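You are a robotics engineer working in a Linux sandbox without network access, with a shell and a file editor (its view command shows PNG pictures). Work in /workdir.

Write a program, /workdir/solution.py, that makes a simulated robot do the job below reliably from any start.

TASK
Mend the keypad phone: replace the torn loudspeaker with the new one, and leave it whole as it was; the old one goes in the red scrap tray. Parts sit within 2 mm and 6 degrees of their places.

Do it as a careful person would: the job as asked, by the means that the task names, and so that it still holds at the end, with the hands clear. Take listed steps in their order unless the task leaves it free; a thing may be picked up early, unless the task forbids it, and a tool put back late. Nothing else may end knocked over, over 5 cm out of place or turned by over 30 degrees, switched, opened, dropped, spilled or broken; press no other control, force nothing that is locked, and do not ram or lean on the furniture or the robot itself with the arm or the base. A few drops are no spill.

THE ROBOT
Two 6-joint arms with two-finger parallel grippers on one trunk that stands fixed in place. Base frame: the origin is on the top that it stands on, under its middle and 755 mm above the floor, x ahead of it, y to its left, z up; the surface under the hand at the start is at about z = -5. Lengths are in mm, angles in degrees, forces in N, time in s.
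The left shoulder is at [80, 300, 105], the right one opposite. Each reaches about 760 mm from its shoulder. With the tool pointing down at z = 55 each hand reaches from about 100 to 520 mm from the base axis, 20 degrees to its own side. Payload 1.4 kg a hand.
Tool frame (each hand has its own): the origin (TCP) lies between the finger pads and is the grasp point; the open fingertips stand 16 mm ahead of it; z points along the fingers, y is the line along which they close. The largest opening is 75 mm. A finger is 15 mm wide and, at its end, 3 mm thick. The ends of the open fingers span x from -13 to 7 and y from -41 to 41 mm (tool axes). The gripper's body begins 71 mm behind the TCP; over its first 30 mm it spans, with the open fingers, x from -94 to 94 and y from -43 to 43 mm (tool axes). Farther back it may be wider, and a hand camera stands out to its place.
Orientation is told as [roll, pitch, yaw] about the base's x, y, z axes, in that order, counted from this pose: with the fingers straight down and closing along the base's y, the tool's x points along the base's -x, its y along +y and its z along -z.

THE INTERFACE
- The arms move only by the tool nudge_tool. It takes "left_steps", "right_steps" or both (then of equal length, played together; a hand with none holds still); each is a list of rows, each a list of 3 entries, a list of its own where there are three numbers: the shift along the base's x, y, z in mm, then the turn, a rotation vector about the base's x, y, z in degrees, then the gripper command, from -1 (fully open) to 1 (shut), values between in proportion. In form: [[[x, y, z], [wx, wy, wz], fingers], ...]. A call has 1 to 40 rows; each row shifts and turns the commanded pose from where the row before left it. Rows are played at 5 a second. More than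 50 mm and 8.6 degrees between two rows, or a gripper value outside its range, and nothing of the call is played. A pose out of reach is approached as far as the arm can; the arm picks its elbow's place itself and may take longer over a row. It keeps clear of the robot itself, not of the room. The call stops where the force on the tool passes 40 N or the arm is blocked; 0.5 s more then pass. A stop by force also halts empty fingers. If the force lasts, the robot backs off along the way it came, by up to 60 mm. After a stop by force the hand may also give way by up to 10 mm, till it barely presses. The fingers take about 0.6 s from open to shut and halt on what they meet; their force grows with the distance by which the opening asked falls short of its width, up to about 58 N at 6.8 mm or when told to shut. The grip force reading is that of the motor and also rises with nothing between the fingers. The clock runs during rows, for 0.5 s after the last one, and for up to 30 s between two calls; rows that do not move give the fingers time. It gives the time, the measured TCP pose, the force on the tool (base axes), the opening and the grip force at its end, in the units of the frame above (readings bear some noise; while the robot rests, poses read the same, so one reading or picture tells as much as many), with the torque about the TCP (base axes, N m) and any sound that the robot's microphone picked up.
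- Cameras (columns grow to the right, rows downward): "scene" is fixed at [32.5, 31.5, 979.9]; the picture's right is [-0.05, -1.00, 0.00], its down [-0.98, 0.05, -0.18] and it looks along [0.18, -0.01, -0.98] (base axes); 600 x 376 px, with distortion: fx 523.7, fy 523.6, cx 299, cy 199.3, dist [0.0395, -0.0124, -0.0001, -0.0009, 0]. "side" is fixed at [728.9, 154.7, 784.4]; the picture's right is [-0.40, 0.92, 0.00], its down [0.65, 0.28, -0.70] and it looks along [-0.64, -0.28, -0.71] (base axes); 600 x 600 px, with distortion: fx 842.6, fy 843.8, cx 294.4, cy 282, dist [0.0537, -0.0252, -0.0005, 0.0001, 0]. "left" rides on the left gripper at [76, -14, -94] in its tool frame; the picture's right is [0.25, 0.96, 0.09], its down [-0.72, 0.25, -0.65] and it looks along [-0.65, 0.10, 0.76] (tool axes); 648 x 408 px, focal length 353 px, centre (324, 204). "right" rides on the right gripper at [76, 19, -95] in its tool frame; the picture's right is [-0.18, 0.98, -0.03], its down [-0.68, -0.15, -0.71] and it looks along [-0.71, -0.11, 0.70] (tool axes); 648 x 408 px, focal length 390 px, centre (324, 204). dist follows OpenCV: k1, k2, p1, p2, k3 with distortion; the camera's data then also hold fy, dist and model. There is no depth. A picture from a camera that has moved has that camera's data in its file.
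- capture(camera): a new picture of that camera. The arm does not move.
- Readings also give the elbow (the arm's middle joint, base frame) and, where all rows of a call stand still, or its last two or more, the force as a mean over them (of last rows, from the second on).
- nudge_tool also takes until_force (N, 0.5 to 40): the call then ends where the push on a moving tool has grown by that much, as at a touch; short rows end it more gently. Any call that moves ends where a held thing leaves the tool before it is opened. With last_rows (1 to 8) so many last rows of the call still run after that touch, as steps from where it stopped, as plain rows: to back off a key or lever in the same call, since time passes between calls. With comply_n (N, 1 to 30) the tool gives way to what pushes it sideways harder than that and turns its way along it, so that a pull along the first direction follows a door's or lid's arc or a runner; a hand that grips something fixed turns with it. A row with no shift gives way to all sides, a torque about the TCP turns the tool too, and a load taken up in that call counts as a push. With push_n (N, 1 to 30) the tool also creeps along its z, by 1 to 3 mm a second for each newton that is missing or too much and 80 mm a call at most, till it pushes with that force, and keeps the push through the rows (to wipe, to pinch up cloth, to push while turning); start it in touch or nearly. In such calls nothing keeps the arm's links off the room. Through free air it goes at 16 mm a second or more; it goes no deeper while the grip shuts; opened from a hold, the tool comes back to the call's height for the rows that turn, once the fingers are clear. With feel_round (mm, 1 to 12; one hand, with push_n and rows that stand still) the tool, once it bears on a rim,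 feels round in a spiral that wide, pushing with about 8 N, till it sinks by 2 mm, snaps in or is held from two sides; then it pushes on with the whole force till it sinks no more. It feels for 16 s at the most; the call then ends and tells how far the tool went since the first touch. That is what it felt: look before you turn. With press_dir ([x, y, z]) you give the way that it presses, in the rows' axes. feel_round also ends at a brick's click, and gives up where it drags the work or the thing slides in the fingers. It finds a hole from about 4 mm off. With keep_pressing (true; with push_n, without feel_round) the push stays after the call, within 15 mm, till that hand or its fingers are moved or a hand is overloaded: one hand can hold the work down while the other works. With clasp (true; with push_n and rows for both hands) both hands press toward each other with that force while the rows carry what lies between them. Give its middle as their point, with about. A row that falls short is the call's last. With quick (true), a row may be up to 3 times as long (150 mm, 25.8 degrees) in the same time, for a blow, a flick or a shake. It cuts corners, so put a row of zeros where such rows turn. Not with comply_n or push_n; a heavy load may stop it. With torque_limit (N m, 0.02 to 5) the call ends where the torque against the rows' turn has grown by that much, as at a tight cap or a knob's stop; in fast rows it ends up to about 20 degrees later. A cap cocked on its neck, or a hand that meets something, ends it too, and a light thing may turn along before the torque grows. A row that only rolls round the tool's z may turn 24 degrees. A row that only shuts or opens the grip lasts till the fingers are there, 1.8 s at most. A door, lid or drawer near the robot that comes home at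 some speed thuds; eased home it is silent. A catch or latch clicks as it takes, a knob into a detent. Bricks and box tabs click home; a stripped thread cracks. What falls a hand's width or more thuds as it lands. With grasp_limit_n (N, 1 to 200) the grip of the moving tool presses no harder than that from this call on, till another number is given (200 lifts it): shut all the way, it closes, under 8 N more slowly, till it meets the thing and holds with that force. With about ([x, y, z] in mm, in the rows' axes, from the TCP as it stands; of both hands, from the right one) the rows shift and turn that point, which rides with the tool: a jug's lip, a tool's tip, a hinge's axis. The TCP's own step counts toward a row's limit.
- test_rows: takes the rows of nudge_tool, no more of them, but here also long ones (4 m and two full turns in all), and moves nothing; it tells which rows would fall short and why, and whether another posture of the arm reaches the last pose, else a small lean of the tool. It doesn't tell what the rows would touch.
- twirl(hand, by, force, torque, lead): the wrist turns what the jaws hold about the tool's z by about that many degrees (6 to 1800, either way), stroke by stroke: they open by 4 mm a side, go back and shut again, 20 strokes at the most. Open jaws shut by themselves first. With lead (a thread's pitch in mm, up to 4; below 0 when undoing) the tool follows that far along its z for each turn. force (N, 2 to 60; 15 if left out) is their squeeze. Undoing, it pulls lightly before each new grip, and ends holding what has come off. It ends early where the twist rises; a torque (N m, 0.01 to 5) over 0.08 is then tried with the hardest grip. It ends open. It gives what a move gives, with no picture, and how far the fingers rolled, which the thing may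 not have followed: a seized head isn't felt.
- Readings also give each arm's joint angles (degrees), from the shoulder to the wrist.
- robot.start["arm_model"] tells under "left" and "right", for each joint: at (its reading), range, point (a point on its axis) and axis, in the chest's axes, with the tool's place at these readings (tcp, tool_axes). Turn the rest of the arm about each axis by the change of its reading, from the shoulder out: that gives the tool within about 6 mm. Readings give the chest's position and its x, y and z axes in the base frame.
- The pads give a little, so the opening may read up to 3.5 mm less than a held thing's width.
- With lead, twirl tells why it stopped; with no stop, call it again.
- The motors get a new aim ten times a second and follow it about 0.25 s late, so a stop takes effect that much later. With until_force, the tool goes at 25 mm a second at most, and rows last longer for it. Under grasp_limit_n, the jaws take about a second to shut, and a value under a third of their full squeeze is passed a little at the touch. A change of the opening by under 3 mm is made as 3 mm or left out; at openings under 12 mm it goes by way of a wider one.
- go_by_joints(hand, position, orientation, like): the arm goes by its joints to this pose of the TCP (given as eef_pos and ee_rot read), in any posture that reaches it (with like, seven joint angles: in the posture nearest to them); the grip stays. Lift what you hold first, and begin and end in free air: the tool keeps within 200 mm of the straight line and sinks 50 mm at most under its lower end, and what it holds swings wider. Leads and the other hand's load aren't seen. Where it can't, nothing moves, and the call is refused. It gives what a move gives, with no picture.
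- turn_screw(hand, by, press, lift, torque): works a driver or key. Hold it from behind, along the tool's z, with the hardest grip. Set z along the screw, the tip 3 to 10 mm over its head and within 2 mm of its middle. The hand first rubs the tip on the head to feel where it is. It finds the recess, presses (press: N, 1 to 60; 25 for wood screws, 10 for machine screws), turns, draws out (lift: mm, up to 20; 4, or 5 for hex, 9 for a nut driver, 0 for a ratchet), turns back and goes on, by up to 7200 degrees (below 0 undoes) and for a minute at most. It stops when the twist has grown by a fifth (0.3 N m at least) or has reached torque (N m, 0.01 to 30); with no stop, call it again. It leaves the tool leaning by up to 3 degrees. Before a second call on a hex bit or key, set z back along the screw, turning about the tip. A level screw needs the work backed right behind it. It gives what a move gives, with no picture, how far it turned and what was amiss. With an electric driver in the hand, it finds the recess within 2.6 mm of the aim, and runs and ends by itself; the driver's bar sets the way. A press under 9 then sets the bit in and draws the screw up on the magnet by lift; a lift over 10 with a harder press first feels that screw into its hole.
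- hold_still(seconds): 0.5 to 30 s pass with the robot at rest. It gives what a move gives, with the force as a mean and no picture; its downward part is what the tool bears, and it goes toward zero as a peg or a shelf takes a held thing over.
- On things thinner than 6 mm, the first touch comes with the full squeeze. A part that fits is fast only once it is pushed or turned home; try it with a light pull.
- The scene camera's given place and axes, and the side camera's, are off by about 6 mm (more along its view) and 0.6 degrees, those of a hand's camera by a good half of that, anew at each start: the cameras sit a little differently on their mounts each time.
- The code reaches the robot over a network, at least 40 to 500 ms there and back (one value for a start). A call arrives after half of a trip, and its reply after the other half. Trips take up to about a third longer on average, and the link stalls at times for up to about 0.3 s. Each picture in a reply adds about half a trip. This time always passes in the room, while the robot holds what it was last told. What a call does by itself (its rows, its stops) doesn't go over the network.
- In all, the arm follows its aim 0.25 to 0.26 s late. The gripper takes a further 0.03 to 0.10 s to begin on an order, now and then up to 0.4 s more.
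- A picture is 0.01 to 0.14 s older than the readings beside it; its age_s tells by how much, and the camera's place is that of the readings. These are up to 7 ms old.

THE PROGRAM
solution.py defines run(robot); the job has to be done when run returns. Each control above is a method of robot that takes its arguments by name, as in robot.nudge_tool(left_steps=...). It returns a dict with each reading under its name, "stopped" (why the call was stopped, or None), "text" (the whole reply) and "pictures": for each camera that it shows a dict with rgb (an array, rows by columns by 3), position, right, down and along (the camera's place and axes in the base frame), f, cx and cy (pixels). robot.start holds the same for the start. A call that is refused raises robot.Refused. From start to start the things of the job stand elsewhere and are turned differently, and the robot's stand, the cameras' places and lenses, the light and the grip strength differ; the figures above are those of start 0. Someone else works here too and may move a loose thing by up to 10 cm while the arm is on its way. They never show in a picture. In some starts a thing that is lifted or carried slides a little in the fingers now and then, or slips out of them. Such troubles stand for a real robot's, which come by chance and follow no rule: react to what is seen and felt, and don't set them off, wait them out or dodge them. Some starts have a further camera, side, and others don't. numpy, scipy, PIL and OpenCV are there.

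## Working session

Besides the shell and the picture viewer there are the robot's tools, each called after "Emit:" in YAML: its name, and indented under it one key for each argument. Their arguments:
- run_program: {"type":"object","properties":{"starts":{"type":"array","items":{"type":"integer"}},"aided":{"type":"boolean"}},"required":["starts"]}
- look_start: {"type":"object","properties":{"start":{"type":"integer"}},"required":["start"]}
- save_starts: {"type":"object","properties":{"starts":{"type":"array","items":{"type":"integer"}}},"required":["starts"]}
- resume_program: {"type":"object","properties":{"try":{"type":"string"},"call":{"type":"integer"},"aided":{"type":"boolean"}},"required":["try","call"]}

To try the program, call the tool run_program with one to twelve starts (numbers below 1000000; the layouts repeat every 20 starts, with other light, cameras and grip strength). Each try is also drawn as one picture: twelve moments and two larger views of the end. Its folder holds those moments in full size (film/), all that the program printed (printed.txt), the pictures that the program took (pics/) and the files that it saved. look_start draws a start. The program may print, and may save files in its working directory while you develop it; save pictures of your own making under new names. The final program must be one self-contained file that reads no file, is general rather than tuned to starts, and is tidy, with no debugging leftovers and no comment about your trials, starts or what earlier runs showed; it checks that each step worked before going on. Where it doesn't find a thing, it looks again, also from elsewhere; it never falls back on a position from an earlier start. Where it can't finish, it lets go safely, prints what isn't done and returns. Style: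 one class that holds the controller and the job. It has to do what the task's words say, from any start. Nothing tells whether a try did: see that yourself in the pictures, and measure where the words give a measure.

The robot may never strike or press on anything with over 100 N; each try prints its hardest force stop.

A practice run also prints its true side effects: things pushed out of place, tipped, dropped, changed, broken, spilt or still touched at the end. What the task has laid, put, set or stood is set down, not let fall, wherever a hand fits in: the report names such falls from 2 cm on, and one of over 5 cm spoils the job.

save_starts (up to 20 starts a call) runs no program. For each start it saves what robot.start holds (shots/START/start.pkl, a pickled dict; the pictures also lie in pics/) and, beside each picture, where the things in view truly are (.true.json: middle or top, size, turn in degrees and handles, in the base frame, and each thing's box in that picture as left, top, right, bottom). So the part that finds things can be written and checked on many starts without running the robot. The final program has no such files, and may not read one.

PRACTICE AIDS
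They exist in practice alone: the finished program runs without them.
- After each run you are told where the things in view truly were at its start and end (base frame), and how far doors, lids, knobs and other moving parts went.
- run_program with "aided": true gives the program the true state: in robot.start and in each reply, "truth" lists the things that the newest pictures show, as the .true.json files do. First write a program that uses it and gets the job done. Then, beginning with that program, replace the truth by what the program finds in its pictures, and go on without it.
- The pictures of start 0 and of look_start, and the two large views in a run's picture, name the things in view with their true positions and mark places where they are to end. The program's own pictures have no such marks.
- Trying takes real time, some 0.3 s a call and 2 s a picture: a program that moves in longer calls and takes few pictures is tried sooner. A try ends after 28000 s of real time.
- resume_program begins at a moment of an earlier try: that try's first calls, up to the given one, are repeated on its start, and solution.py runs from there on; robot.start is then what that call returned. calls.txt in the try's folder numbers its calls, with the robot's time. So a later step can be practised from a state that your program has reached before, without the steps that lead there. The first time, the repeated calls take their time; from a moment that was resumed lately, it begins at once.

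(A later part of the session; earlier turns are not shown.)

```bash
cd /workdir; wc dev/head.py dev/tail.py; cat dev/head.py
```

```text
  287  1866 14115 dev/head.py
  549  2733 25430 dev/tail.py
  836  4599 39545 total
"""Replace the torn loudspeaker of a keypad phone.

The arms' readings are some millimetres and degrees off, so all work is done in the frame of the
repair board as the hand cameras see it: the origin lies on the mat under the phone's middle, x
points to the phone's lens end and z up. Lengths are board units: millimetres at nominal size.
A hand's frame lies between its fingertips and is unturned when it points down and closes along y.
A part's frame lies in the middle of its top face.
"""
import re
from contextlib import suppress
from itertools import product
from types import SimpleNamespace

import cv2
import numpy as np
from numpy.lib.stride_tricks import sliding_window_view
from numpy.linalg import inv, norm
from scipy.ndimage import gaussian_filter, gaussian_filter1d, maximum_filter
from scipy.spatial.transform import Rotation


# ---------------------------------------------------------------- poses

def pose(position=(0, 0, 0), turn=(0, 0, 0)):
    """A 4 x 4 pose from a position and a rotation vector in degrees."""
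    matrix = np.eye(4)
    matrix[:3, :3] = Rotation.from_rotvec(turn, degrees=True).as_matrix()
    matrix[:3, 3] = position
    return matrix


def turn_of(matrix):
    return Rotation.from_matrix(matrix[:3, :3]).as_rotvec(degrees=True)


def yaw_of(matrix):
    return np.degrees(np.arctan2(matrix[1, 0], matrix[0, 0]))


def tilt_of(matrix):
    return np.degrees(np.arccos(np.clip(matrix[2, 2], -1, 1)))


def transform(matrix, points):
    return np.asarray(points, float) @ matrix[:3, :3].T + matrix[:3, 3]


def scaled(matrix, factor):
    return pose(matrix[:3, 3] * factor, turn_of(matrix))


def change(start, end):
    """The shift and the turn from one pose to another, as six numbers."""
    return np.r_[end[:3, 3] - start[:3, 3], turn_of(end @ inv(start))]


def changed(matrix, by):
    return pose(matrix[:3, 3] + by[:3], turn_of(pose(turn=by[3:]) @ matrix))


def raised(matrix, height):
    return pose((0, 0, height)) @ matrix


# ---------------------------------------------------------------- what things look like
# A thing is a table of marks. A mark is a point on an edge, across which its colour rises, or,
# if it has a width, on a stripe of that colour. A mark with a side shows only from that side.
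# A colour weighs red, green, blue and vividness.

POINT, ALONG, ACROSS, COLOUR, WIDTH, SIDE = slice(0, 3), slice(3, 6), slice(6, 9), slice(9, 13), 13, 14
LIGHT = np.array([.33, .34, .33, 0])
PALE = np.array([.8, .2, 0, 0])
ORANGE = np.array([.6, 0, -.4, 0])
GREEN = np.array([-.7, 1, 0, 0])
BLUE = np.array([-.5, 0, 1, 0])
VIVID = np.array([.1, .1, .1, .8])


def table(points, along, across, colour, width=0, side=0):
    marks = np.zeros((len(points), 15))
    marks[:, POINT], marks[:, ALONG], marks[:, ACROSS] = points, along, across
    marks[:, COLOUR], marks[:, WIDTH], marks[:, SIDE] = colour, width, side
    return marks


def line(start, end, spacing, colour, across=None, **kind):
    """Marks along a line; the colour lies to its left unless another way across is given."""
    way = np.subtract(end, start)
    count = max(round(norm(way) / spacing), 1)
    along = way / norm(way)
    if across is None:
        across = np.cross((0, 0, 1), along)
    return table(start + np.outer((np.arange(count) + .5) / count, way), along, across, colour, **kind)


def rectangle(xs, ys, z, corner, spacing, colour, **kind):
    """Marks along the straight parts of a rounded rectangle."""
    (x0, x1), (y0, y1), c = xs, ys, corner
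    sides = [((x0 + c, y0, z), (x1 - c, y0, z)), ((x1, y0 + c, z), (x1, y1 - c, z)),
             ((x1 - c, y1, z), (x0 + c, y1, z)), ((x0, y1 - c, z), (x0, y0 + c, z))]
    return np.vstack([line(start, end, spacing, colour, **kind) for start, end in sides])


def circle(x, radius, count, colour, **kind):
    angles = np.arange(count) * 2 * np.pi / count
    out = np.c_[np.cos(angles), np.sin(angles), np.zeros(count)]
    return table(radius * out + (x, 0, 0), np.cross((0, 0, 1), out), -out, colour, **kind)


def dots(points, colour, width):
    return np.vstack([table(points, (1, 0, 0), (0, 1, 0), colour, width),
                      table(points, (0, 1, 0), (1, 0, 0), colour, width)])


def finger(side, gap):
    """The outline of an open finger in the hand's frame, in millimetres."""
    knuckle, bend, outer, inner, corner, back = (
        (x, side * (gap / 2 + y), z) for x, y, z in
        [(-6.8, 12.4, 40), (-6.5, 7.5, 27.6), (-6.2, 2.8, 0), (-6.2, 0, 0), (5.1, 0, 0), (22.9, .2, 20)])
    return np.vstack([line(bend, knuckle, 2, VIVID, (0, side, 0))[1:],
                      line(outer, bend, 2, VIVID, (0, side, 0))[1:-1],
                      line(inner, outer, .35, VIVID, (0, 0, -1))[2:-2],
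                      line(inner, corner, 1.4, VIVID, (0, -side, 0))[1:-1],
                      line(corner, back, 2, VIVID, (0, -side, 0))[1:]])


MAT_EDGE = rectangle((-82.2, 165.9), (-209.1, 209.1), 0, 12, 5, BLUE)
MAT = np.vstack([MAT_EDGE[MAT_EDGE[:, 0] > -80],
                 rectangle((-67.5, 126.2), (60.45, 194.45), 0, 7, 3, PALE, width=1.6),
                 rectangle((-72.6, -18.9), (-194.7, -75.85), 0, 7, 3, PALE, width=1.6)])
INSIDE = np.vstack([line((2, -23.1, 24.1), (53, -23.1, 24.1), 3, GREEN),
                    line((57, -19, 24.1), (57, 19, 24.1), 3, GREEN),
                    line((53, 23.1, 24.1), (2, 23.1, 24.1), 3, GREEN),
                    line((-15.8, -18, 31.6), (-15.8, 18, 31.6), 2.5, PALE),
                    line((-14, -20.1, 31.6), (-1, -20.1, 31.6), 2.5, BLUE),
                    line((.8, -18, 31.6), (.8, 1, 31.6), 2.5, BLUE),
                    line((-1, 20.1, 31.6), (-14, 20.1, 31.6), 2.5, BLUE)])
COVER = np.vstack([rectangle((-61.2, 61.2), (-26.55, 26.55), 0, 9, 3.5, ORANGE, side=1),
                   rectangle((-62.05, 62.05), (-27.1, 27.1), -14.6, 9, 3.5, ORANGE, side=-1),
                   rectangle((37.45, 53.95), (-9.9, 9.9), 0, 4, 2, -PALE),
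                   circle(45.75, 3.7, 10, LIGHT, width=.8),
                   *[line((x, -10, 0), (x, 10, 0), 4, -PALE, width=1.4) for x in 13.6 + 3.37 * np.arange(6)]])
SHIELD = np.vstack([rectangle((-24.8, 24.8), (-22.1, 22.1), -1.7, 4, 3, PALE),
                    dots([(3.5 * i - 17.05, 3.54 * (j - 2.5), 0) for i, j in np.ndindex(6, 6)], -LIGHT, 1.6),
                    circle(14.85, 3.7, 12, LIGHT, width=.7),
                    circle(14.85, 3.1, 12, -LIGHT)])
TORN_SPEAKER = np.vstack([circle(0, 11.3, 24, ORANGE, width=1.5), circle(0, 10.55, 48, -PALE)])
NEW_SPEAKER = np.vstack([circle(0, 11.3, 36, PALE, width=1.5), circle(0, 10.55, 36, -PALE),
                         circle(0, 3.65, 20, LIGHT)])


def placed(marks, position):
    return marks + np.r_[position, np.zeros(12)]


# ---------------------------------------------------------------- finding things in pictures
# "seen" is always the pose of a thing in the camera's frame.

def prepare(picture):
    rgb = picture['rgb'].astype(np.float32)
    axes = Rotation.from_matrix(np.c_[picture['right'], picture['down'], picture['along']])
    return dict(picture, layers=np.dstack([rgb, np.ptp(rgb, axis=2)]),
                camera=pose(picture['position'], axes.as_rotvec(degrees=True)))


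def project(view, points):
    xy = points[..., :2] / np.maximum(points[..., 2:], 1)
    if 'dist' in view:
        square = np.minimum((xy ** 2).sum(-1, keepdims=True), 1.5)
        xy = xy * (1 + view['dist'][0] * square + view['dist'][1] * square ** 2)
    return xy * (view['f'], view.get('fy', view['f'])) + (view['cx'], view['cy'])


def sample(view, pixels):
    return cv2.remap(view['layers'], pixels.astype(np.float32), None, cv2.INTER_LINEAR,
                     borderMode=cv2.BORDER_REPLICATE)


def in_sight(view, seen, marks):
    points = transform(seen, marks[:, POINT])
    pixels = project(view, points)
    rows, columns = view['rgb'].shape[:2]
    facing = ((inv(seen)[:3, 3] - marks[:, POINT]) * marks[:, ACROSS]).sum(1) * marks[:, SIDE] >= 0
    return marks[facing & (points[:, 2] > 20) & (pixels > 3).all(1) & (pixels < (columns - 4, rows - 4)).all(1)]


def measure(view, seen, marks, reach):
    """Seek each mark within so many pixels across it. Gives pixels, normals and weights."""
    points = transform(seen, marks[:, POINT])
    pixels = project(view, points)
    along = project(view, points + marks[:, ALONG] @ seen[:3, :3].T) - pixels
    along /= norm(along, axis=1, keepdims=True)
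    normals = along[:, ::-1] * (1, -1)
    zoom = ((project(view, points + marks[:, ACROSS] @ seen[:3, :3].T) - pixels) * normals).sum(1)
    normals[zoom < 0] *= -1

    margin = 18
    offsets = np.arange(-2 * reach - margin, 2 * reach + margin + 1) / 2
    grid = pixels[:, None] + offsets[None, :, None] * normals[:, None]
    profiles = sum(sample(view, grid + k * along[:, None]) for k in (-1, 0, 1)) / 3
    slopes = 2 * gaussian_filter1d((profiles * marks[:, None, COLOUR]).sum(2), 1.6, axis=1, order=1)

    stripe = marks[:, WIDTH, None] > 0
    half = stripe * np.round(marks[:, WIDTH] * abs(zoom)).clip(2, 12).astype(int)[:, None]
    steps = np.arange(margin - 1, len(offsets) - margin + 1)
    rise = np.take_along_axis(slopes, steps - half, 1)
    fall = np.take_along_axis(slopes, steps + half, 1) * np.where(stripe, -1, 1)
    before, middle, after = sliding_window_view(rise + fall, 3, axis=1).transpose(2, 0, 1)
    strength = np.minimum(rise, fall)[:, 1:-1] * ((middle > before) & (middle >= after))
    offsets = offsets[margin:-margin]
    best = np.arange(len(marks)), np.argmax(strength * np.exp(-.5 * (offsets / reach) ** 2), axis=1)
    peaks = offsets + (.25 * (after - before) / np.maximum(2 * middle - before - after, 1e-6)).clip(-.5, .5)
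    return pixels + peaks[best][:, None] * normals, normals, np.clip((strength[best] - 3) / 9, 0, 1)


def misfit(view, seen, marks, pixels, normals, centre):
    """How far the marks lie from where they were found, and how a shift or a turn changes that."""
    points = transform(seen, marks[:, POINT])
    gradient = np.c_[normals, -(normals * points[:, :2]).sum(1) / points[:, 2]] * (view['f'] / points[:, 2:])
    errors = ((project(view, points) - pixels) * normals).sum(1)
    return errors, np.c_[gradient, np.radians(np.cross(points - centre, gradient))]


def fit(view, guess, marks, reaches, doubt, pivot=(0, 0, 0)):
    """Refine a pose. The doubt is the guess's likely error in shift and in turn about the pivot."""
    seen = guess
    prior = np.diag(np.repeat(doubt, 3) ** -2.)
    for reach in reaches:
        shown = in_sight(view, seen, marks)
        if len(shown) < 10:
            return SimpleNamespace(seen=guess, hits=0, share=0)
        pixels, normals, quality = measure(view, seen, shown, reach)
        for spread in np.geomspace(reach, max(.5, reach / 8), 6):
            centre = transform(seen, pivot)
            errors, jacobian = misfit(view, seen, shown, pixels, normals, centre)
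            weights = quality / (1 + (errors / spread) ** 2) ** 2 / spread ** 2
            drift = np.r_[centre - transform(guess, pivot), turn_of(seen @ inv(guess))]
            step = -np.linalg.solve((jacobian.T * weights) @ jacobian + prior,
                                    jacobian.T @ (weights * errors) + prior @ drift)
            seen = pose(centre + step[:3], step[3:]) @ pose(-centre) @ seen
    hits = int(((abs(errors) < 1) & (quality > 0)).sum())
    return SimpleNamespace(seen=seen, hits=hits, share=hits / max(len(shown), .6 * len(marks)))


def best_of(fits):
    return max(fits, key=lambda found: found.hits)


def locate(view, guess, marks, pivot, unsure):
    """Fit near a guess, unless the marks fit far better when it is off by up to so many degrees."""
    near = fit(view, guess, marks, (14, 7, 3, 2), (unsure, unsure / 3), pivot)
    if near.hits > .7 * len(in_sight(view, near.seen, marks)):
        return near
    far = best_of(fit(view, pose(turn=turn) @ guess, marks, (40, 28, 14, 7, 3, 2), (2.5 * unsure, unsure), pivot)
                  for turn in product(np.linspace(-unsure, unsure, 2 + unsure // 5), repeat=3))
    return far if far.hits > 1.1 * near.hits + 20 else near


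def search(view, guesses, marks, radius, step, yaws, count=1):
    """Slide and turn a thing's top face in its plane from each guess. Gives the poses that show it best."""
    marks = marks[marks[:, 2] > -2]
    points, stripe = marks[:, POINT], marks[:, WIDTH, None] > 0
    reach = marks[:, ACROSS] * (marks[:, WIDTH, None] / 2 + step)
    probes = np.array([points + reach * ~stripe, points - reach, points + np.where(stripe, reach, -reach)])
    inner, border = int(radius / step), int(norm(probes, axis=2).max() / step) + 1
    turned = [np.round(transform(pose(turn=(0, 0, yaw)), probes) / step).astype(int) + border for yaw in yaws]
    axis = np.arange(-inner - border, inner + border + 1) * step
    plane = np.dstack(np.meshgrid(axis, axis, [0], indexing='ij'))
    colours, kinds = np.unique(marks[:, COLOUR].astype(np.float32), axis=0, return_inverse=True)
    found = []
    for guess in guesses:
        layers = (sample(view, project(view, transform(guess, plane))) @ colours.T).transpose(2, 0, 1).copy()
        windows = sliding_window_view(layers, (2 * inner + 1,) * 2, axis=(1, 2))
        shades = (windows[kinds.ravel(), cells[..., 0], cells[..., 1]] for cells in turned)
        scores = np.array([gaussian_filter((on - np.maximum(beside, opposite)).clip(-10, 25).mean(0), .6)
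                           for on, beside, opposite in shades])
        peaks = np.argwhere(scores == maximum_filter(scores, 5))
        for k, i, j in peaks[np.argsort(-scores[tuple(peaks.T)])[:count]]:
            found.append((scores[k, i, j], guess @ pose(((i - inner) * step, (j - inner) * step, 0), (0, 0, yaws[k]))))
    return [seen for _, seen in sorted(found, key=lambda entry: -entry[0])[:count]]


def rim_is_brown(view, seen):
    """The torn loudspeaker has a brown rim, the new one a white rim."""
    rim = transform(seen, circle(0, 11.3, 36, PALE)[None, :, POINT])
    red, _, blue, _ = np.median(sample(view, project(view, rim))[0], axis=0)
    return red > 1.3 * blue
```

```bash
cd /workdir; sed -n 1,330p dev/tail.py
```

```text
# ---------------------------------------------------------------- the job

FINGERTIPS = pose((0, 0, -16))  # from the TCP, in mm
FULL_GAP = 75                   # mm
CLEAR = 42                      # a height at which things pass over the phone and the tray
STIFFNESS = np.repeat([1.4, .175], [4, 3])  # N m for each degree that a joint is off its aim
TRIES = 8


class Trouble(Exception):
    """A step did not work."""


class PhoneRepair:
    def __init__(self, robot):
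        self.robot = robot
        self.state = robot.start
        self.chest = np.array(robot.start['chest position'])
        self.board = None  # the board's rough pose in the base frame
        self.arms = [SimpleNamespace(
            name=name,
            home=self.tcp(name),
            aim=self.tcp(name),  # the commanded TCP pose
            lag=np.zeros(6),     # how far the aim lies from where the free arm rests
            fingers=-1,
            model=robot.start['arm_model'][name],
            scale=1,             # mm to a board unit
            mount=None,          # the hand's pose in its camera's frame, in mm
            bias=np.zeros(6),    # from the hand's pose as read to its true pose
        ) for name in ('right', 'left')]

        def part(name, marks, seat, rest, width, height, depth, squeeze, over=None, offset=0, start=None):
            return SimpleNamespace(name=name, marks=marks, seat=pose(seat), rest=pose((*rest, height)),
                                   pose=pose(start or seat), grip=None, over=over, round=over is None,
                                   width=width, height=height, depth=depth, offset=offset, squeeze=squeeze)

        self.torn = part('torn loudspeaker', TORN_SPEAKER, (22, 0, 31), (-15, -65), 24, 7, 5, 15)
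        self.new = part('new loudspeaker', NEW_SPEAKER, (22, 0, 31), (-15, -65), 24, 7, 5, 15, start=(-46, -135, 15))
        self.shield = part('shield', SHIELD, (31.05, 0, 33.9), (-39, 88), 44, 9, 6.5, 30, self.torn, -12)
        self.cover = part('back cover', COVER, (0, 0, 36.8), (59, 94), 54, 14.6, 8, 30, self.shield)
        self.sound = None  # what clips were last heard to do: 'snap' home or 'pop' free
        self.tray = pose((57, -135, 11))
        self.landmarks = np.vstack([MAT, placed(COVER, self.cover.seat[:3, 3])])

    # ------------------------------------------------------------ moving

    def tcp(self, name):
        turn = Rotation.from_euler('xyz', self.state[name + '_ee_rot'], degrees=True)
        return pose(self.state[name + '_eef_pos'], turn.as_rotvec(degrees=True))

    def read(self, what):
        return self.state[f'{self.arm.name}_{what}']

    def hand_as_read(self):
        return scaled(inv(self.board) @ self.tcp(self.arm.name) @ FINGERTIPS, 1 / self.arm.scale)

    def hand(self):
        return changed(self.hand_as_read(), self.arm.bias)

    def tcp_for(self, hand, arm):
        return self.board @ scaled(changed(hand, -arm.bias), arm.scale) @ inv(FINGERTIPS)

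    def command(self, aim, pace=20, **options):
        """Move the commanded pose in a straight line. Tells whether all rows were played."""
        arm = self.arm
        way = change(arm.aim, aim)
        count = int(np.clip(np.ceil(max(norm(way[:3]) / pace, norm(way[3:]) / 5)), 1, 40))
        row = [(way[:3] / count).tolist(), (way[3:] / count).tolist(), arm.fingers]
        self.state = self.robot.nudge_tool(**{arm.name + '_steps': [row] * count}, **options)
        self.sound = (re.findall(r'\b(snap|pop)\b', self.state['text']) or [self.sound])[-1]
        played = not self.state['stopped'] and 'out of reach' not in self.state['text']
        arm.aim = aim if played else self.tcp(arm.name)
        return played

    def kinematics(self, arm, angles):
        """The TCP's pose at these joint angles, and how a degree of each joint changes it."""
        link, joints = pose(self.chest), []
        for point, axis, at, angle in zip(arm.model['point'], arm.model['axis'], arm.model['at'], angles):
            joints.append((transform(link, point), link[:3, :3] @ axis))
            link = link @ pose(point, np.multiply(axis, angle - at)) @ pose(np.negative(point))
        tcp = link @ pose(arm.model['tcp'], turn_of(arm.home))
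        return tcp, np.transpose([np.r_[np.radians(np.cross(axis, tcp[:3, 3] - point)), axis] for point, axis in joints])

    def reaches(self, arm, hand):
        angles, (low, high) = arm.model['at'], np.transpose(arm.model['range'])
        for _ in range(25):
            tcp, jacobian = self.kinematics(arm, angles)
            miss = change(tcp, self.tcp_for(hand, arm))
            if norm(miss) < .1:
                return True
            angles = np.clip(angles + np.linalg.lstsq(jacobian, miss, None)[0].clip(-15, 15), low + 3, high - 3)
        return False

    def reachable(self, hand):
        """The pose with the least outward lean of the fingers that brings it within reach."""
        out = hand[:3, 3] - transform(inv(self.board), self.chest + self.arm.model['point'][0])
        axis = np.cross(out, (0, 0, 1)) / norm(out[:2])
        for lean in range(0, 31, 2):
            leaning = changed(hand, np.r_[0, 0, 0, lean * axis])
            if self.reaches(self.arm, leaning):
                return leaning
        raise Trouble(f'the {self.arm.name} arm does not reach that far')

    def move(self, goal, within=3, pace=20):
        """Bring the hand to a pose in free air, correcting for its soft joints."""
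        goal = self.reachable(goal)
        arm, target = self.arm, self.tcp_for(goal, self.arm)
        far = norm(change(self.hand(), goal)[:3]) > 12
        aim = changed(target, arm.lag * (.5 if far else 1))
        for _ in range(15):
            if not self.command(aim, pace):
                raise Trouble(f'the {arm.name} arm was stopped')
            arm.lag = change(self.tcp(arm.name), aim).clip(-15, 15)
            miss = change(self.hand(), goal)
            if norm(miss[:3]) < within and norm(miss[3:]) < within:
                break
            aim = changed(target, arm.lag)

    def give(self):
        """How far the aim must shift and turn for each newton that the hand is to pull straight up."""
        jacobian = self.kinematics(self.arm, self.read('joint angles'))[1]
        return jacobian @ (np.degrees(jacobian[2]) / 1000 / STIFFNESS)

    def touch_down(self):
        """Lower the hand till it bears on something with a few newtons."""
        for _ in range(15):
            self.command(raised(self.arm.aim, -3), pace=1.5)
            if change(self.tcp(self.arm.name), self.arm.aim)[2] < min(self.arm.lag[2], -1) - 6:
                return
        raise Trouble('nothing is felt under the hand')

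    def ease(self):
        self.command(changed(self.tcp(self.arm.name), self.arm.lag))

    def open_to(self, width):
        self.arm.fingers = max(1 - 2 * width * self.arm.scale / FULL_GAP, -1)
        self.command(self.arm.aim)

    def shut(self, squeeze):
        self.arm.fingers = 1
        self.command(self.arm.aim, grasp_limit_n=squeeze)

    def rise_to(self, height):
        hand = self.hand()
        if hand[2, 3] < height - 2:
            self.move(raised(hand, height - hand[2, 3]), within=2, pace=10)

    def travel(self, goal, within=3):
        """Take the empty hand over the work to a pose."""
        self.rise_to(CLEAR + 8)
        if goal[2, 3] < CLEAR + 8:
            self.move(raised(goal, CLEAR + 8 - goal[2, 3]))
        self.move(goal, within)

    def withdraw(self):
        if norm(change(self.arm.aim, self.arm.home)) > 1:
            self.rise_to(CLEAR + 30)
            self.arm.fingers = -1
            self.command(self.arm.home, pace=30)

    def use(self, arm):
        if arm is not self.arm:
            self.withdraw()
            self.arm = arm

    def headroom(self, arm, *places):
        """A score for how high above these places the arm can go with its hand pointing down."""
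        return sum(self.reaches(arm, pose((*place[:2, 3], z))) for place in places for z in range(10, 80, 10))

    def choose_arm(self, *places):
        self.use(max(self.arms, key=lambda arm: (self.headroom(arm, *places), arm is self.arm)))

    # ------------------------------------------------------------ seeing

    def capture(self, camera):
        return prepare(self.robot.capture(camera=camera)['pictures'][camera])

    def find_board(self):
        for camera in ('scene', 'side') * 2:
            if camera not in self.robot.start['pictures']:
                continue
            view = self.capture(camera)
            bench = inv(view['camera']) @ pose((280, 0, 0))
            guesses = search(view, [scaled(bench, 1 / size) for size in np.arange(.84, 1.2, .06)],
                             MAT_EDGE[::4], 240, 8, range(-180, 180, 3), 14)
            found = best_of(fit(view, guess, self.landmarks, (8, 4, 2), (30, 1)) for guess in guesses)
            if found.share > .55:
                ray = view['camera'][:3, :3] @ found.seen[:3, 3]
                scale = -view['camera'][2, 3] / ray[2]
                self.board = pose(view['camera'][:3, 3] + scale * ray, (0, 0, yaw_of(view['camera'] @ found.seen)))
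                for arm in self.arms:
                    arm.scale = scale
                return
        raise Trouble('the repair board is not to be seen')

    def camera(self):
        return self.hand() @ inv(scaled(self.arm.mount, 1 / self.arm.scale))

    def take_bearing(self, seen):
        self.arm.bias = change(self.hand_as_read(), inv(seen) @ scaled(self.arm.mount, 1 / self.arm.scale))

    def look(self, unsure=2):
        """Take a picture from the hand, and learn from the board in it where the hand truly is."""
        view = self.capture(self.arm.name)
        found = locate(view, inv(self.camera()), self.landmarks, self.hand()[:3, 3], unsure)
        view['hits'] = found.hits
        if found.hits > 40:
            self.take_bearing(found.seen)
        return view

    def recognise(self, view, part, guesses, share=.55):
        """The part's pose, if that share of its marks shows near one of the guessed poses."""
        camera = self.camera()
        yaws = [0] if part.round else np.arange(-6, 7, 1.5)
        fits = [fit(view, seen, part.marks, (5, 3, 2), (5, 8))
                for guess in guesses for seen in search(view, [inv(camera) @ guess], part.marks, 9, .6, yaws)]
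        fits = [found for found in fits if not part.round or rim_is_brown(view, found.seen) == (part is self.torn)]
        if not fits or best_of(fits).share < share:
            return None
        there = camera @ best_of(fits).seen
        return there @ pose(turn=(0, 0, yaw_of(part.pose) - yaw_of(there))) if part.round else there

    def scan(self, view, part):
        """The part's pose, if it lies flat far round its last place, or on or against something near it."""
        camera, step = self.camera(), 1 if part.round else 2
        x, y = part.pose[:2, 3]
        heading = pose(turn=(0, 0, yaw_of(part.pose)))
        flat = [inv(camera) @ pose((x, y, part.height + z)) for z in (-2, 6)]
        propped = [inv(camera) @ pose((x + dx, y + dy, part.height + z), (roll, pitch, 0)) @ heading
                   for dx, dy, z in product((-15, 15), (-35, 0, 35), (10, 20, 30))
                   for roll, pitch in product(range(-45, 46, 15), (-25, 0, 25))]
        guesses = (search(view, flat, part.marks, 150, step, [0] if part.round else range(-180, 180, 4), 12)
                   + search(view, propped, part.marks, 22, step, [0] if part.round else range(-30, 31, 5), 30))
        return self.recognise(view, part, [camera @ seen for seen in guesses])

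    def find(self, part):
        """Look for a part from above its last place, then from elsewhere. Gives the view that shows it."""
        for shift in [(-5, 0, 20), (-30, 0, 70), (-60, 60, 70), (-60, -60, 70), (30, 50, 70), (30, -50, 70)]:
            x, y, z = part.pose[:3, 3] + shift
            vantage = pose((x, y, np.clip(z, CLEAR + 8, 90)))
            if not self.headroom(self.arm, vantage):
                self.choose_arm(vantage)
            self.rise_to(CLEAR + 8)
            self.arm.fingers = -1
            try:
                self.travel(vantage)
            except Trouble:
                continue
            view = self.look()
            there = self.recognise(view, part, [part.pose], .65)
            if there is None:
                there = self.scan(view, part)
            if there is not None:
                part.pose = there
                return view
        raise Trouble(f'the {part.name} is not to be seen')

    def find_tray(self, view):
        """Look for the red tray round its last place. Tells whether all of it shows."""
        step = 3
        axis = np.arange(-168, 169, step)
        plane = np.dstack(np.meshgrid(axis, axis, [4])) + self.tray[:3, 3]
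        pixels = project(view, transform(inv(self.camera()), plane))
        red, green, blue = cv2.remap(view['layers'], pixels.astype(np.float32), None, cv2.INTER_LINEAR).T[:3]
        mask = cv2.medianBlur((red > 1.4 * np.maximum(green, blue) + 15).T.astype(np.uint8), 3)
        mask[(abs(transform(inv(self.cover.pose), plane)[..., :2]) < (80, 45)).all(2)] = 0
        densest = np.argmax(gaussian_filter(mask.astype(float), 30 / step, mode='constant'))
        mask[norm(plane - plane.reshape(-1, 3)[densest], axis=2) > 90] = 0
        if mask.sum() * step ** 2 < 1500:
            return False
        middle, sides, _ = cv2.minAreaRect(plane[mask > 0, :2].astype(np.float32))
        view['tray'] = middle, sides
        whole = min(sides) > 62 and max(sides) > 78
        if whole:
            self.tray = pose((*middle, self.tray[2, 3]))
        return whole

    def calibrate(self):
        """Find where the fingertips are in the hand's camera: by their outline, then by touch."""
        arm, views = self.arm, []
        for place in [(-30, 0, 85), (-40, 25, 60), (-25, -20, 60)]:
            self.move(pose(place), within=6, pace=30)
            if arm.mount is None:
                arm.mount = inv(self.capture(arm.name)['camera']) @ self.tcp(arm.name) @ FINGERTIPS
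            views.append(self.look(unsure=8))
        if views[-1]['hits'] < 170:
            raise Trouble(f'the {arm.name} hand does not see the repair board')
        outline = np.vstack([finger(side, self.read('finger_gap')) for side in (1, -1)])
        brightest = dict(views[0], layers=np.max([view['layers'] for view in views], axis=0))
        found = fit(brightest, arm.mount, outline, (20, 10, 5, 2), (4, .1))
        if found.share < .6:
            raise Trouble(f'the {arm.name} fingers are not to be seen')
        arm.mount = found.seen

        top = self.cover.seat
        self.shut(20)
        self.move(raised(top, 10))
        self.touch_down()
        self.look()
        camera, hand = self.camera(), self.hand()
        lowest = transform(hand, [(-5.6, 0, 0), (5.6, 0, 0)])[:, 2].min()
        arm.scale *= (camera[2, 3] - lowest) / (camera[2, 3] - top[2, 3])
        self.take_bearing(inv(camera))
        self.rise_to(CLEAR + 12)

    # ------------------------------------------------------------ handling

    def holds(self, part):
        return self.arm.fingers == 1 and abs(self.read('finger_gap') / self.arm.scale - part.width + 1) < 4

    def lies_at(self, part, place, within):
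        miss = change(part.pose, place)
        return norm(miss[:2]) < within and abs(miss[2]) < within and norm(miss[3:]) < 3 * within

    def check_grip(self, part):
        """Check that the part is still held. Tells whether it shows well enough to say how it lies."""
        view = self.look()
        hand = self.hand()
        part.pose = hand @ part.grip
        if not self.holds(part):
            raise Trouble(f'the {part.name} slipped from the fingers')
        slid = [hand @ pose((0, 0, down), (0, pitch, 0)) @ part.grip for down in (0, -4) for pitch in range(-24, 25, 6)]
        for guesses in ([part.pose], slid):
            there = self.recognise(view, part, guesses, .75)
            if there is not None:
                part.pose, part.grip = there, inv(hand) @ there
                return True
```

```bash
cd /workdir; sed -n 330,900p dev/tail.py
```

```text
                return True
        return False

    def bring(self, part, place, **how):
        self.move(place @ inv(part.grip), **how)

    def free_yaw(self, part):
        """The hand's yaw for a round part: it closes along the phone's or the tray's side if that is near."""
        _, y, z = part.pose[:3, 3]
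        beside_phone = abs(y) < 52 and z < 27
        along, across = abs(change(part.pose, self.tray)[:2])
        beside_tray = along < 50 and abs(across - 50) < 24
        return (80 if self.arm.name == 'right' else -80) if beside_phone or beside_tray else 0

    def pick(self, part, offset=0):
        """Grip a part across its width, so far along it from its middle."""
        def above(height):
            level = pose(part.pose[:3, 3], (0, 0, yaw_of(part.pose)))
            return (level if tilt_of(part.pose) < 10 else part.pose) @ pose((offset, 0, height))

        if part.round:
            part.pose = part.pose @ pose(turn=(0, 0, self.free_yaw(part) - yaw_of(part.pose)))
        self.open_to(part.width + 12)
        self.travel(above(6), within=2)
        there = self.recognise(self.look(), part, [part.pose])
        if there is None:
            raise Trouble(f'the {part.name} has moved')
        part.pose = there
        self.move(above(3), within=1.5, pace=5)
        for _ in range(5):
            self.move(above(-part.depth), within=1, pace=4)
            self.shut(part.squeeze)
            part.grip = inv(self.hand()) @ part.pose
            self.check_grip(part)
            along, _, depth = transform(part.grip, (offset, 0, 0))
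            if abs(along) < 2 and -1 < depth - part.depth < part.height / 5:
                return
            self.open_to(part.width + 8)
        raise Trouble(f'the {part.name} gives no good grip')

    def pull(self, part):
        """Pull the held part straight up, ever harder, till its clips let go."""
        start, height, give = self.arm.aim, self.hand()[2, 3], self.give()
        self.sound = None
        for force in np.arange(2, 33, 1.5):
            if not self.command(changed(start, give * force), pace=2) or not self.holds(part):
                part.squeeze = min(part.squeeze + 10, 55)
                raise Trouble(f'the fingers slid off the {part.name}')
            if self.sound == 'pop' or self.hand()[2, 3] > height + 8:
                return
        raise Trouble(f'the {part.name} does not come off')

    def push(self):
        """Push straight down, ever harder, till clips snap."""
        start, give = self.arm.aim, self.give()
        for force in np.arange(2, 31, 2):
            if self.sound == 'snap' or not self.command(changed(start, -give * force), pace=3):
                return

    def press(self, place):
        """Push on a place with the shut fingers."""
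        self.shut(20)
        self.travel(raised(place, 10), within=2)
        self.touch_down()
        self.push()
        self.ease()
        self.rise_to(CLEAR + 8)

    def carry(self, part, place):
        """Take the held part over the work to above a place."""
        for stop in (self.hand() @ part.grip, place):
            self.bring(part, raised(stop, CLEAR + part.height - stop[2, 3]), pace=8)
            self.check_grip(part)

    def release(self, part):
        self.ease()
        self.open_to(part.width + 10)
        self.rise_to(CLEAR + 8)

    def lay(self, part, place):
        self.bring(part, raised(place, 6), pace=6)
        self.touch_down()
        part.pose = self.hand() @ part.grip
        self.release(part)

    def align(self, part, place, within):
        """Steer the held part to a pose by sight."""
        arm = self.arm
        self.bring(part, place, within=1.5, pace=4)
        for _ in range(12):
            self.check_grip(part)
            goal = self.reachable(place @ inv(part.grip))
            miss = change(self.hand(), goal)
            if norm(miss[:2]) < within and abs(miss[2]) < 1 + within and norm(miss[3:]) < 2 * within:
                break
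            self.command(changed(arm.aim, change(self.tcp(arm.name), self.tcp_for(goal, arm))), pace=3)
        arm.lag = change(self.tcp(arm.name), arm.aim).clip(-15, 15)

    def seat(self, part):
        """Set the held part between its pegs and, if it has clips, push it home."""
        self.sound = None
        self.align(part, raised(part.seat, 12), 1)
        for _ in range(4):
            self.align(part, raised(part.seat, 5), .5)
            self.touch_down()
            self.check_grip(part)
            if self.sound == 'snap' or self.lies_at(part, raised(part.seat, 0 if part.round else 1.2), 1.3):
                if not part.round:
                    self.push()
                break
        self.release(part)

    def phone_stayed(self, part):
        """Take a pulled part aside. Tells whether what it covered is still in the holder."""
        for stop in (pose((20, 62, 0)), part.rest):
            self.carry(part, stop)
            if self.recognise(self.look(), part.over, [part.over.seat], .35) is not None:
                return True
        return False

    def let_go(self, part):
        """Free the hand after trouble; a part that it has lifted is first laid aside."""
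        if self.arm.fingers == 1 and part.grip is not None:
            part.pose = self.hand() @ part.grip
        if self.holds(part) and part.pose[2, 3] > part.seat[2, 3] + 4:
            self.bring(part, raised(part.pose, CLEAR + part.height - part.pose[2, 3]))
            self.bring(part, raised(part.rest, CLEAR))
            self.lay(part, part.rest)
        self.release(part)

    # ------------------------------------------------------------ the steps
    # Each step tells whether its part is seen to be in place, and otherwise takes it there.

    def take_off(self, part):
        self.choose_arm(part.pose, part.rest)
        self.find(part)
        if self.lies_at(part, part.rest, 15):
            return True
        clipped = self.lies_at(part, part.seat, 5)
        self.pick(part, part.offset if clipped else 0)
        if clipped:
            self.pull(part)
            if not self.phone_stayed(part):
                self.carry(part, part.seat)
                self.seat(part)
                if self.sound != 'snap':
                    self.press(part.seat @ pose((1.6 * part.offset, 0, 0)))
                raise Trouble('the phone came out of its holder')
        self.carry(part, part.rest)
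        self.lay(part, part.rest)
        return False

    def scrap(self, part):
        self.choose_arm(part.pose, self.tray)
        self.find_tray(self.find(part))
        if norm(change(part.pose, self.tray)[:3]) < 30 and part.pose[2, 3] < self.tray[2, 3] + 8:
            return True
        self.choose_arm(part.pose, self.tray)
        self.pick(part)
        for shift in [(-35, 0, 0), (-85, 30, 0), (-60, -50, 0), (10, 40, 0)]:
            self.carry(part, pose(shift) @ self.tray)
            if self.find_tray(self.look()):
                self.carry(part, self.tray)
                self.lay(part, self.tray)
                return False
        raise Trouble('the scrap tray is not to be seen')

    def put_in(self, part):
        self.choose_arm(part.pose, part.seat)
        self.find(part)
        if not part.round and self.sound != 'snap' and self.lies_at(part, raised(part.seat, 2), 2.5):
            self.press(part.seat)
            self.find(part)
        if self.lies_at(part, part.seat, 1.5 if part.round or self.sound == 'snap' else .7):
            return True
        self.pick(part)
        if not part.round and self.lies_at(part, part.seat, 3):
            self.pull(part)
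        self.carry(part, part.seat)
        self.seat(part)
        return False

    def attempt(self, step, part):
        self.sound = None
        self.landmarks = MAT if part is self.cover or step == self.take_off else np.vstack([MAT, INSIDE])
        for _ in range(TRIES):
            try:
                if step(part):
                    return
            except (Trouble, self.robot.Refused) as trouble:
                print(f'Trying again: {trouble}.')
                with suppress(Trouble):
                    self.let_go(part)
        raise Trouble(f'the {part.name} does not go to its place')

    def get_ready(self):
        self.find_board()
        for arm in sorted(self.arms, key=lambda arm: self.headroom(arm, self.cover.seat, self.cover.rest)):
            self.use(arm)
            self.calibrate()

    def run(self):
        steps = [('take off', self.take_off, self.cover), ('take off', self.take_off, self.shield),
                 ('scrap', self.scrap, self.torn), ('put in', self.put_in, self.new),
                 ('put back', self.put_in, self.shield), ('put back', self.put_in, self.cover)]
        try:
            self.get_ready()
            while steps:
                self.attempt(*steps[0][1:])
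                del steps[0]
            print('The phone is mended.')
        except (Trouble, self.robot.Refused) as trouble:
            print(f'Giving up: {trouble}.')
            print('Not done:', '; '.join(f'{words} the {part.name}' for words, _, part in steps))
        with suppress(Trouble, self.robot.Refused):
            self.withdraw()


def run(robot):
    PhoneRepair(robot).run()
```

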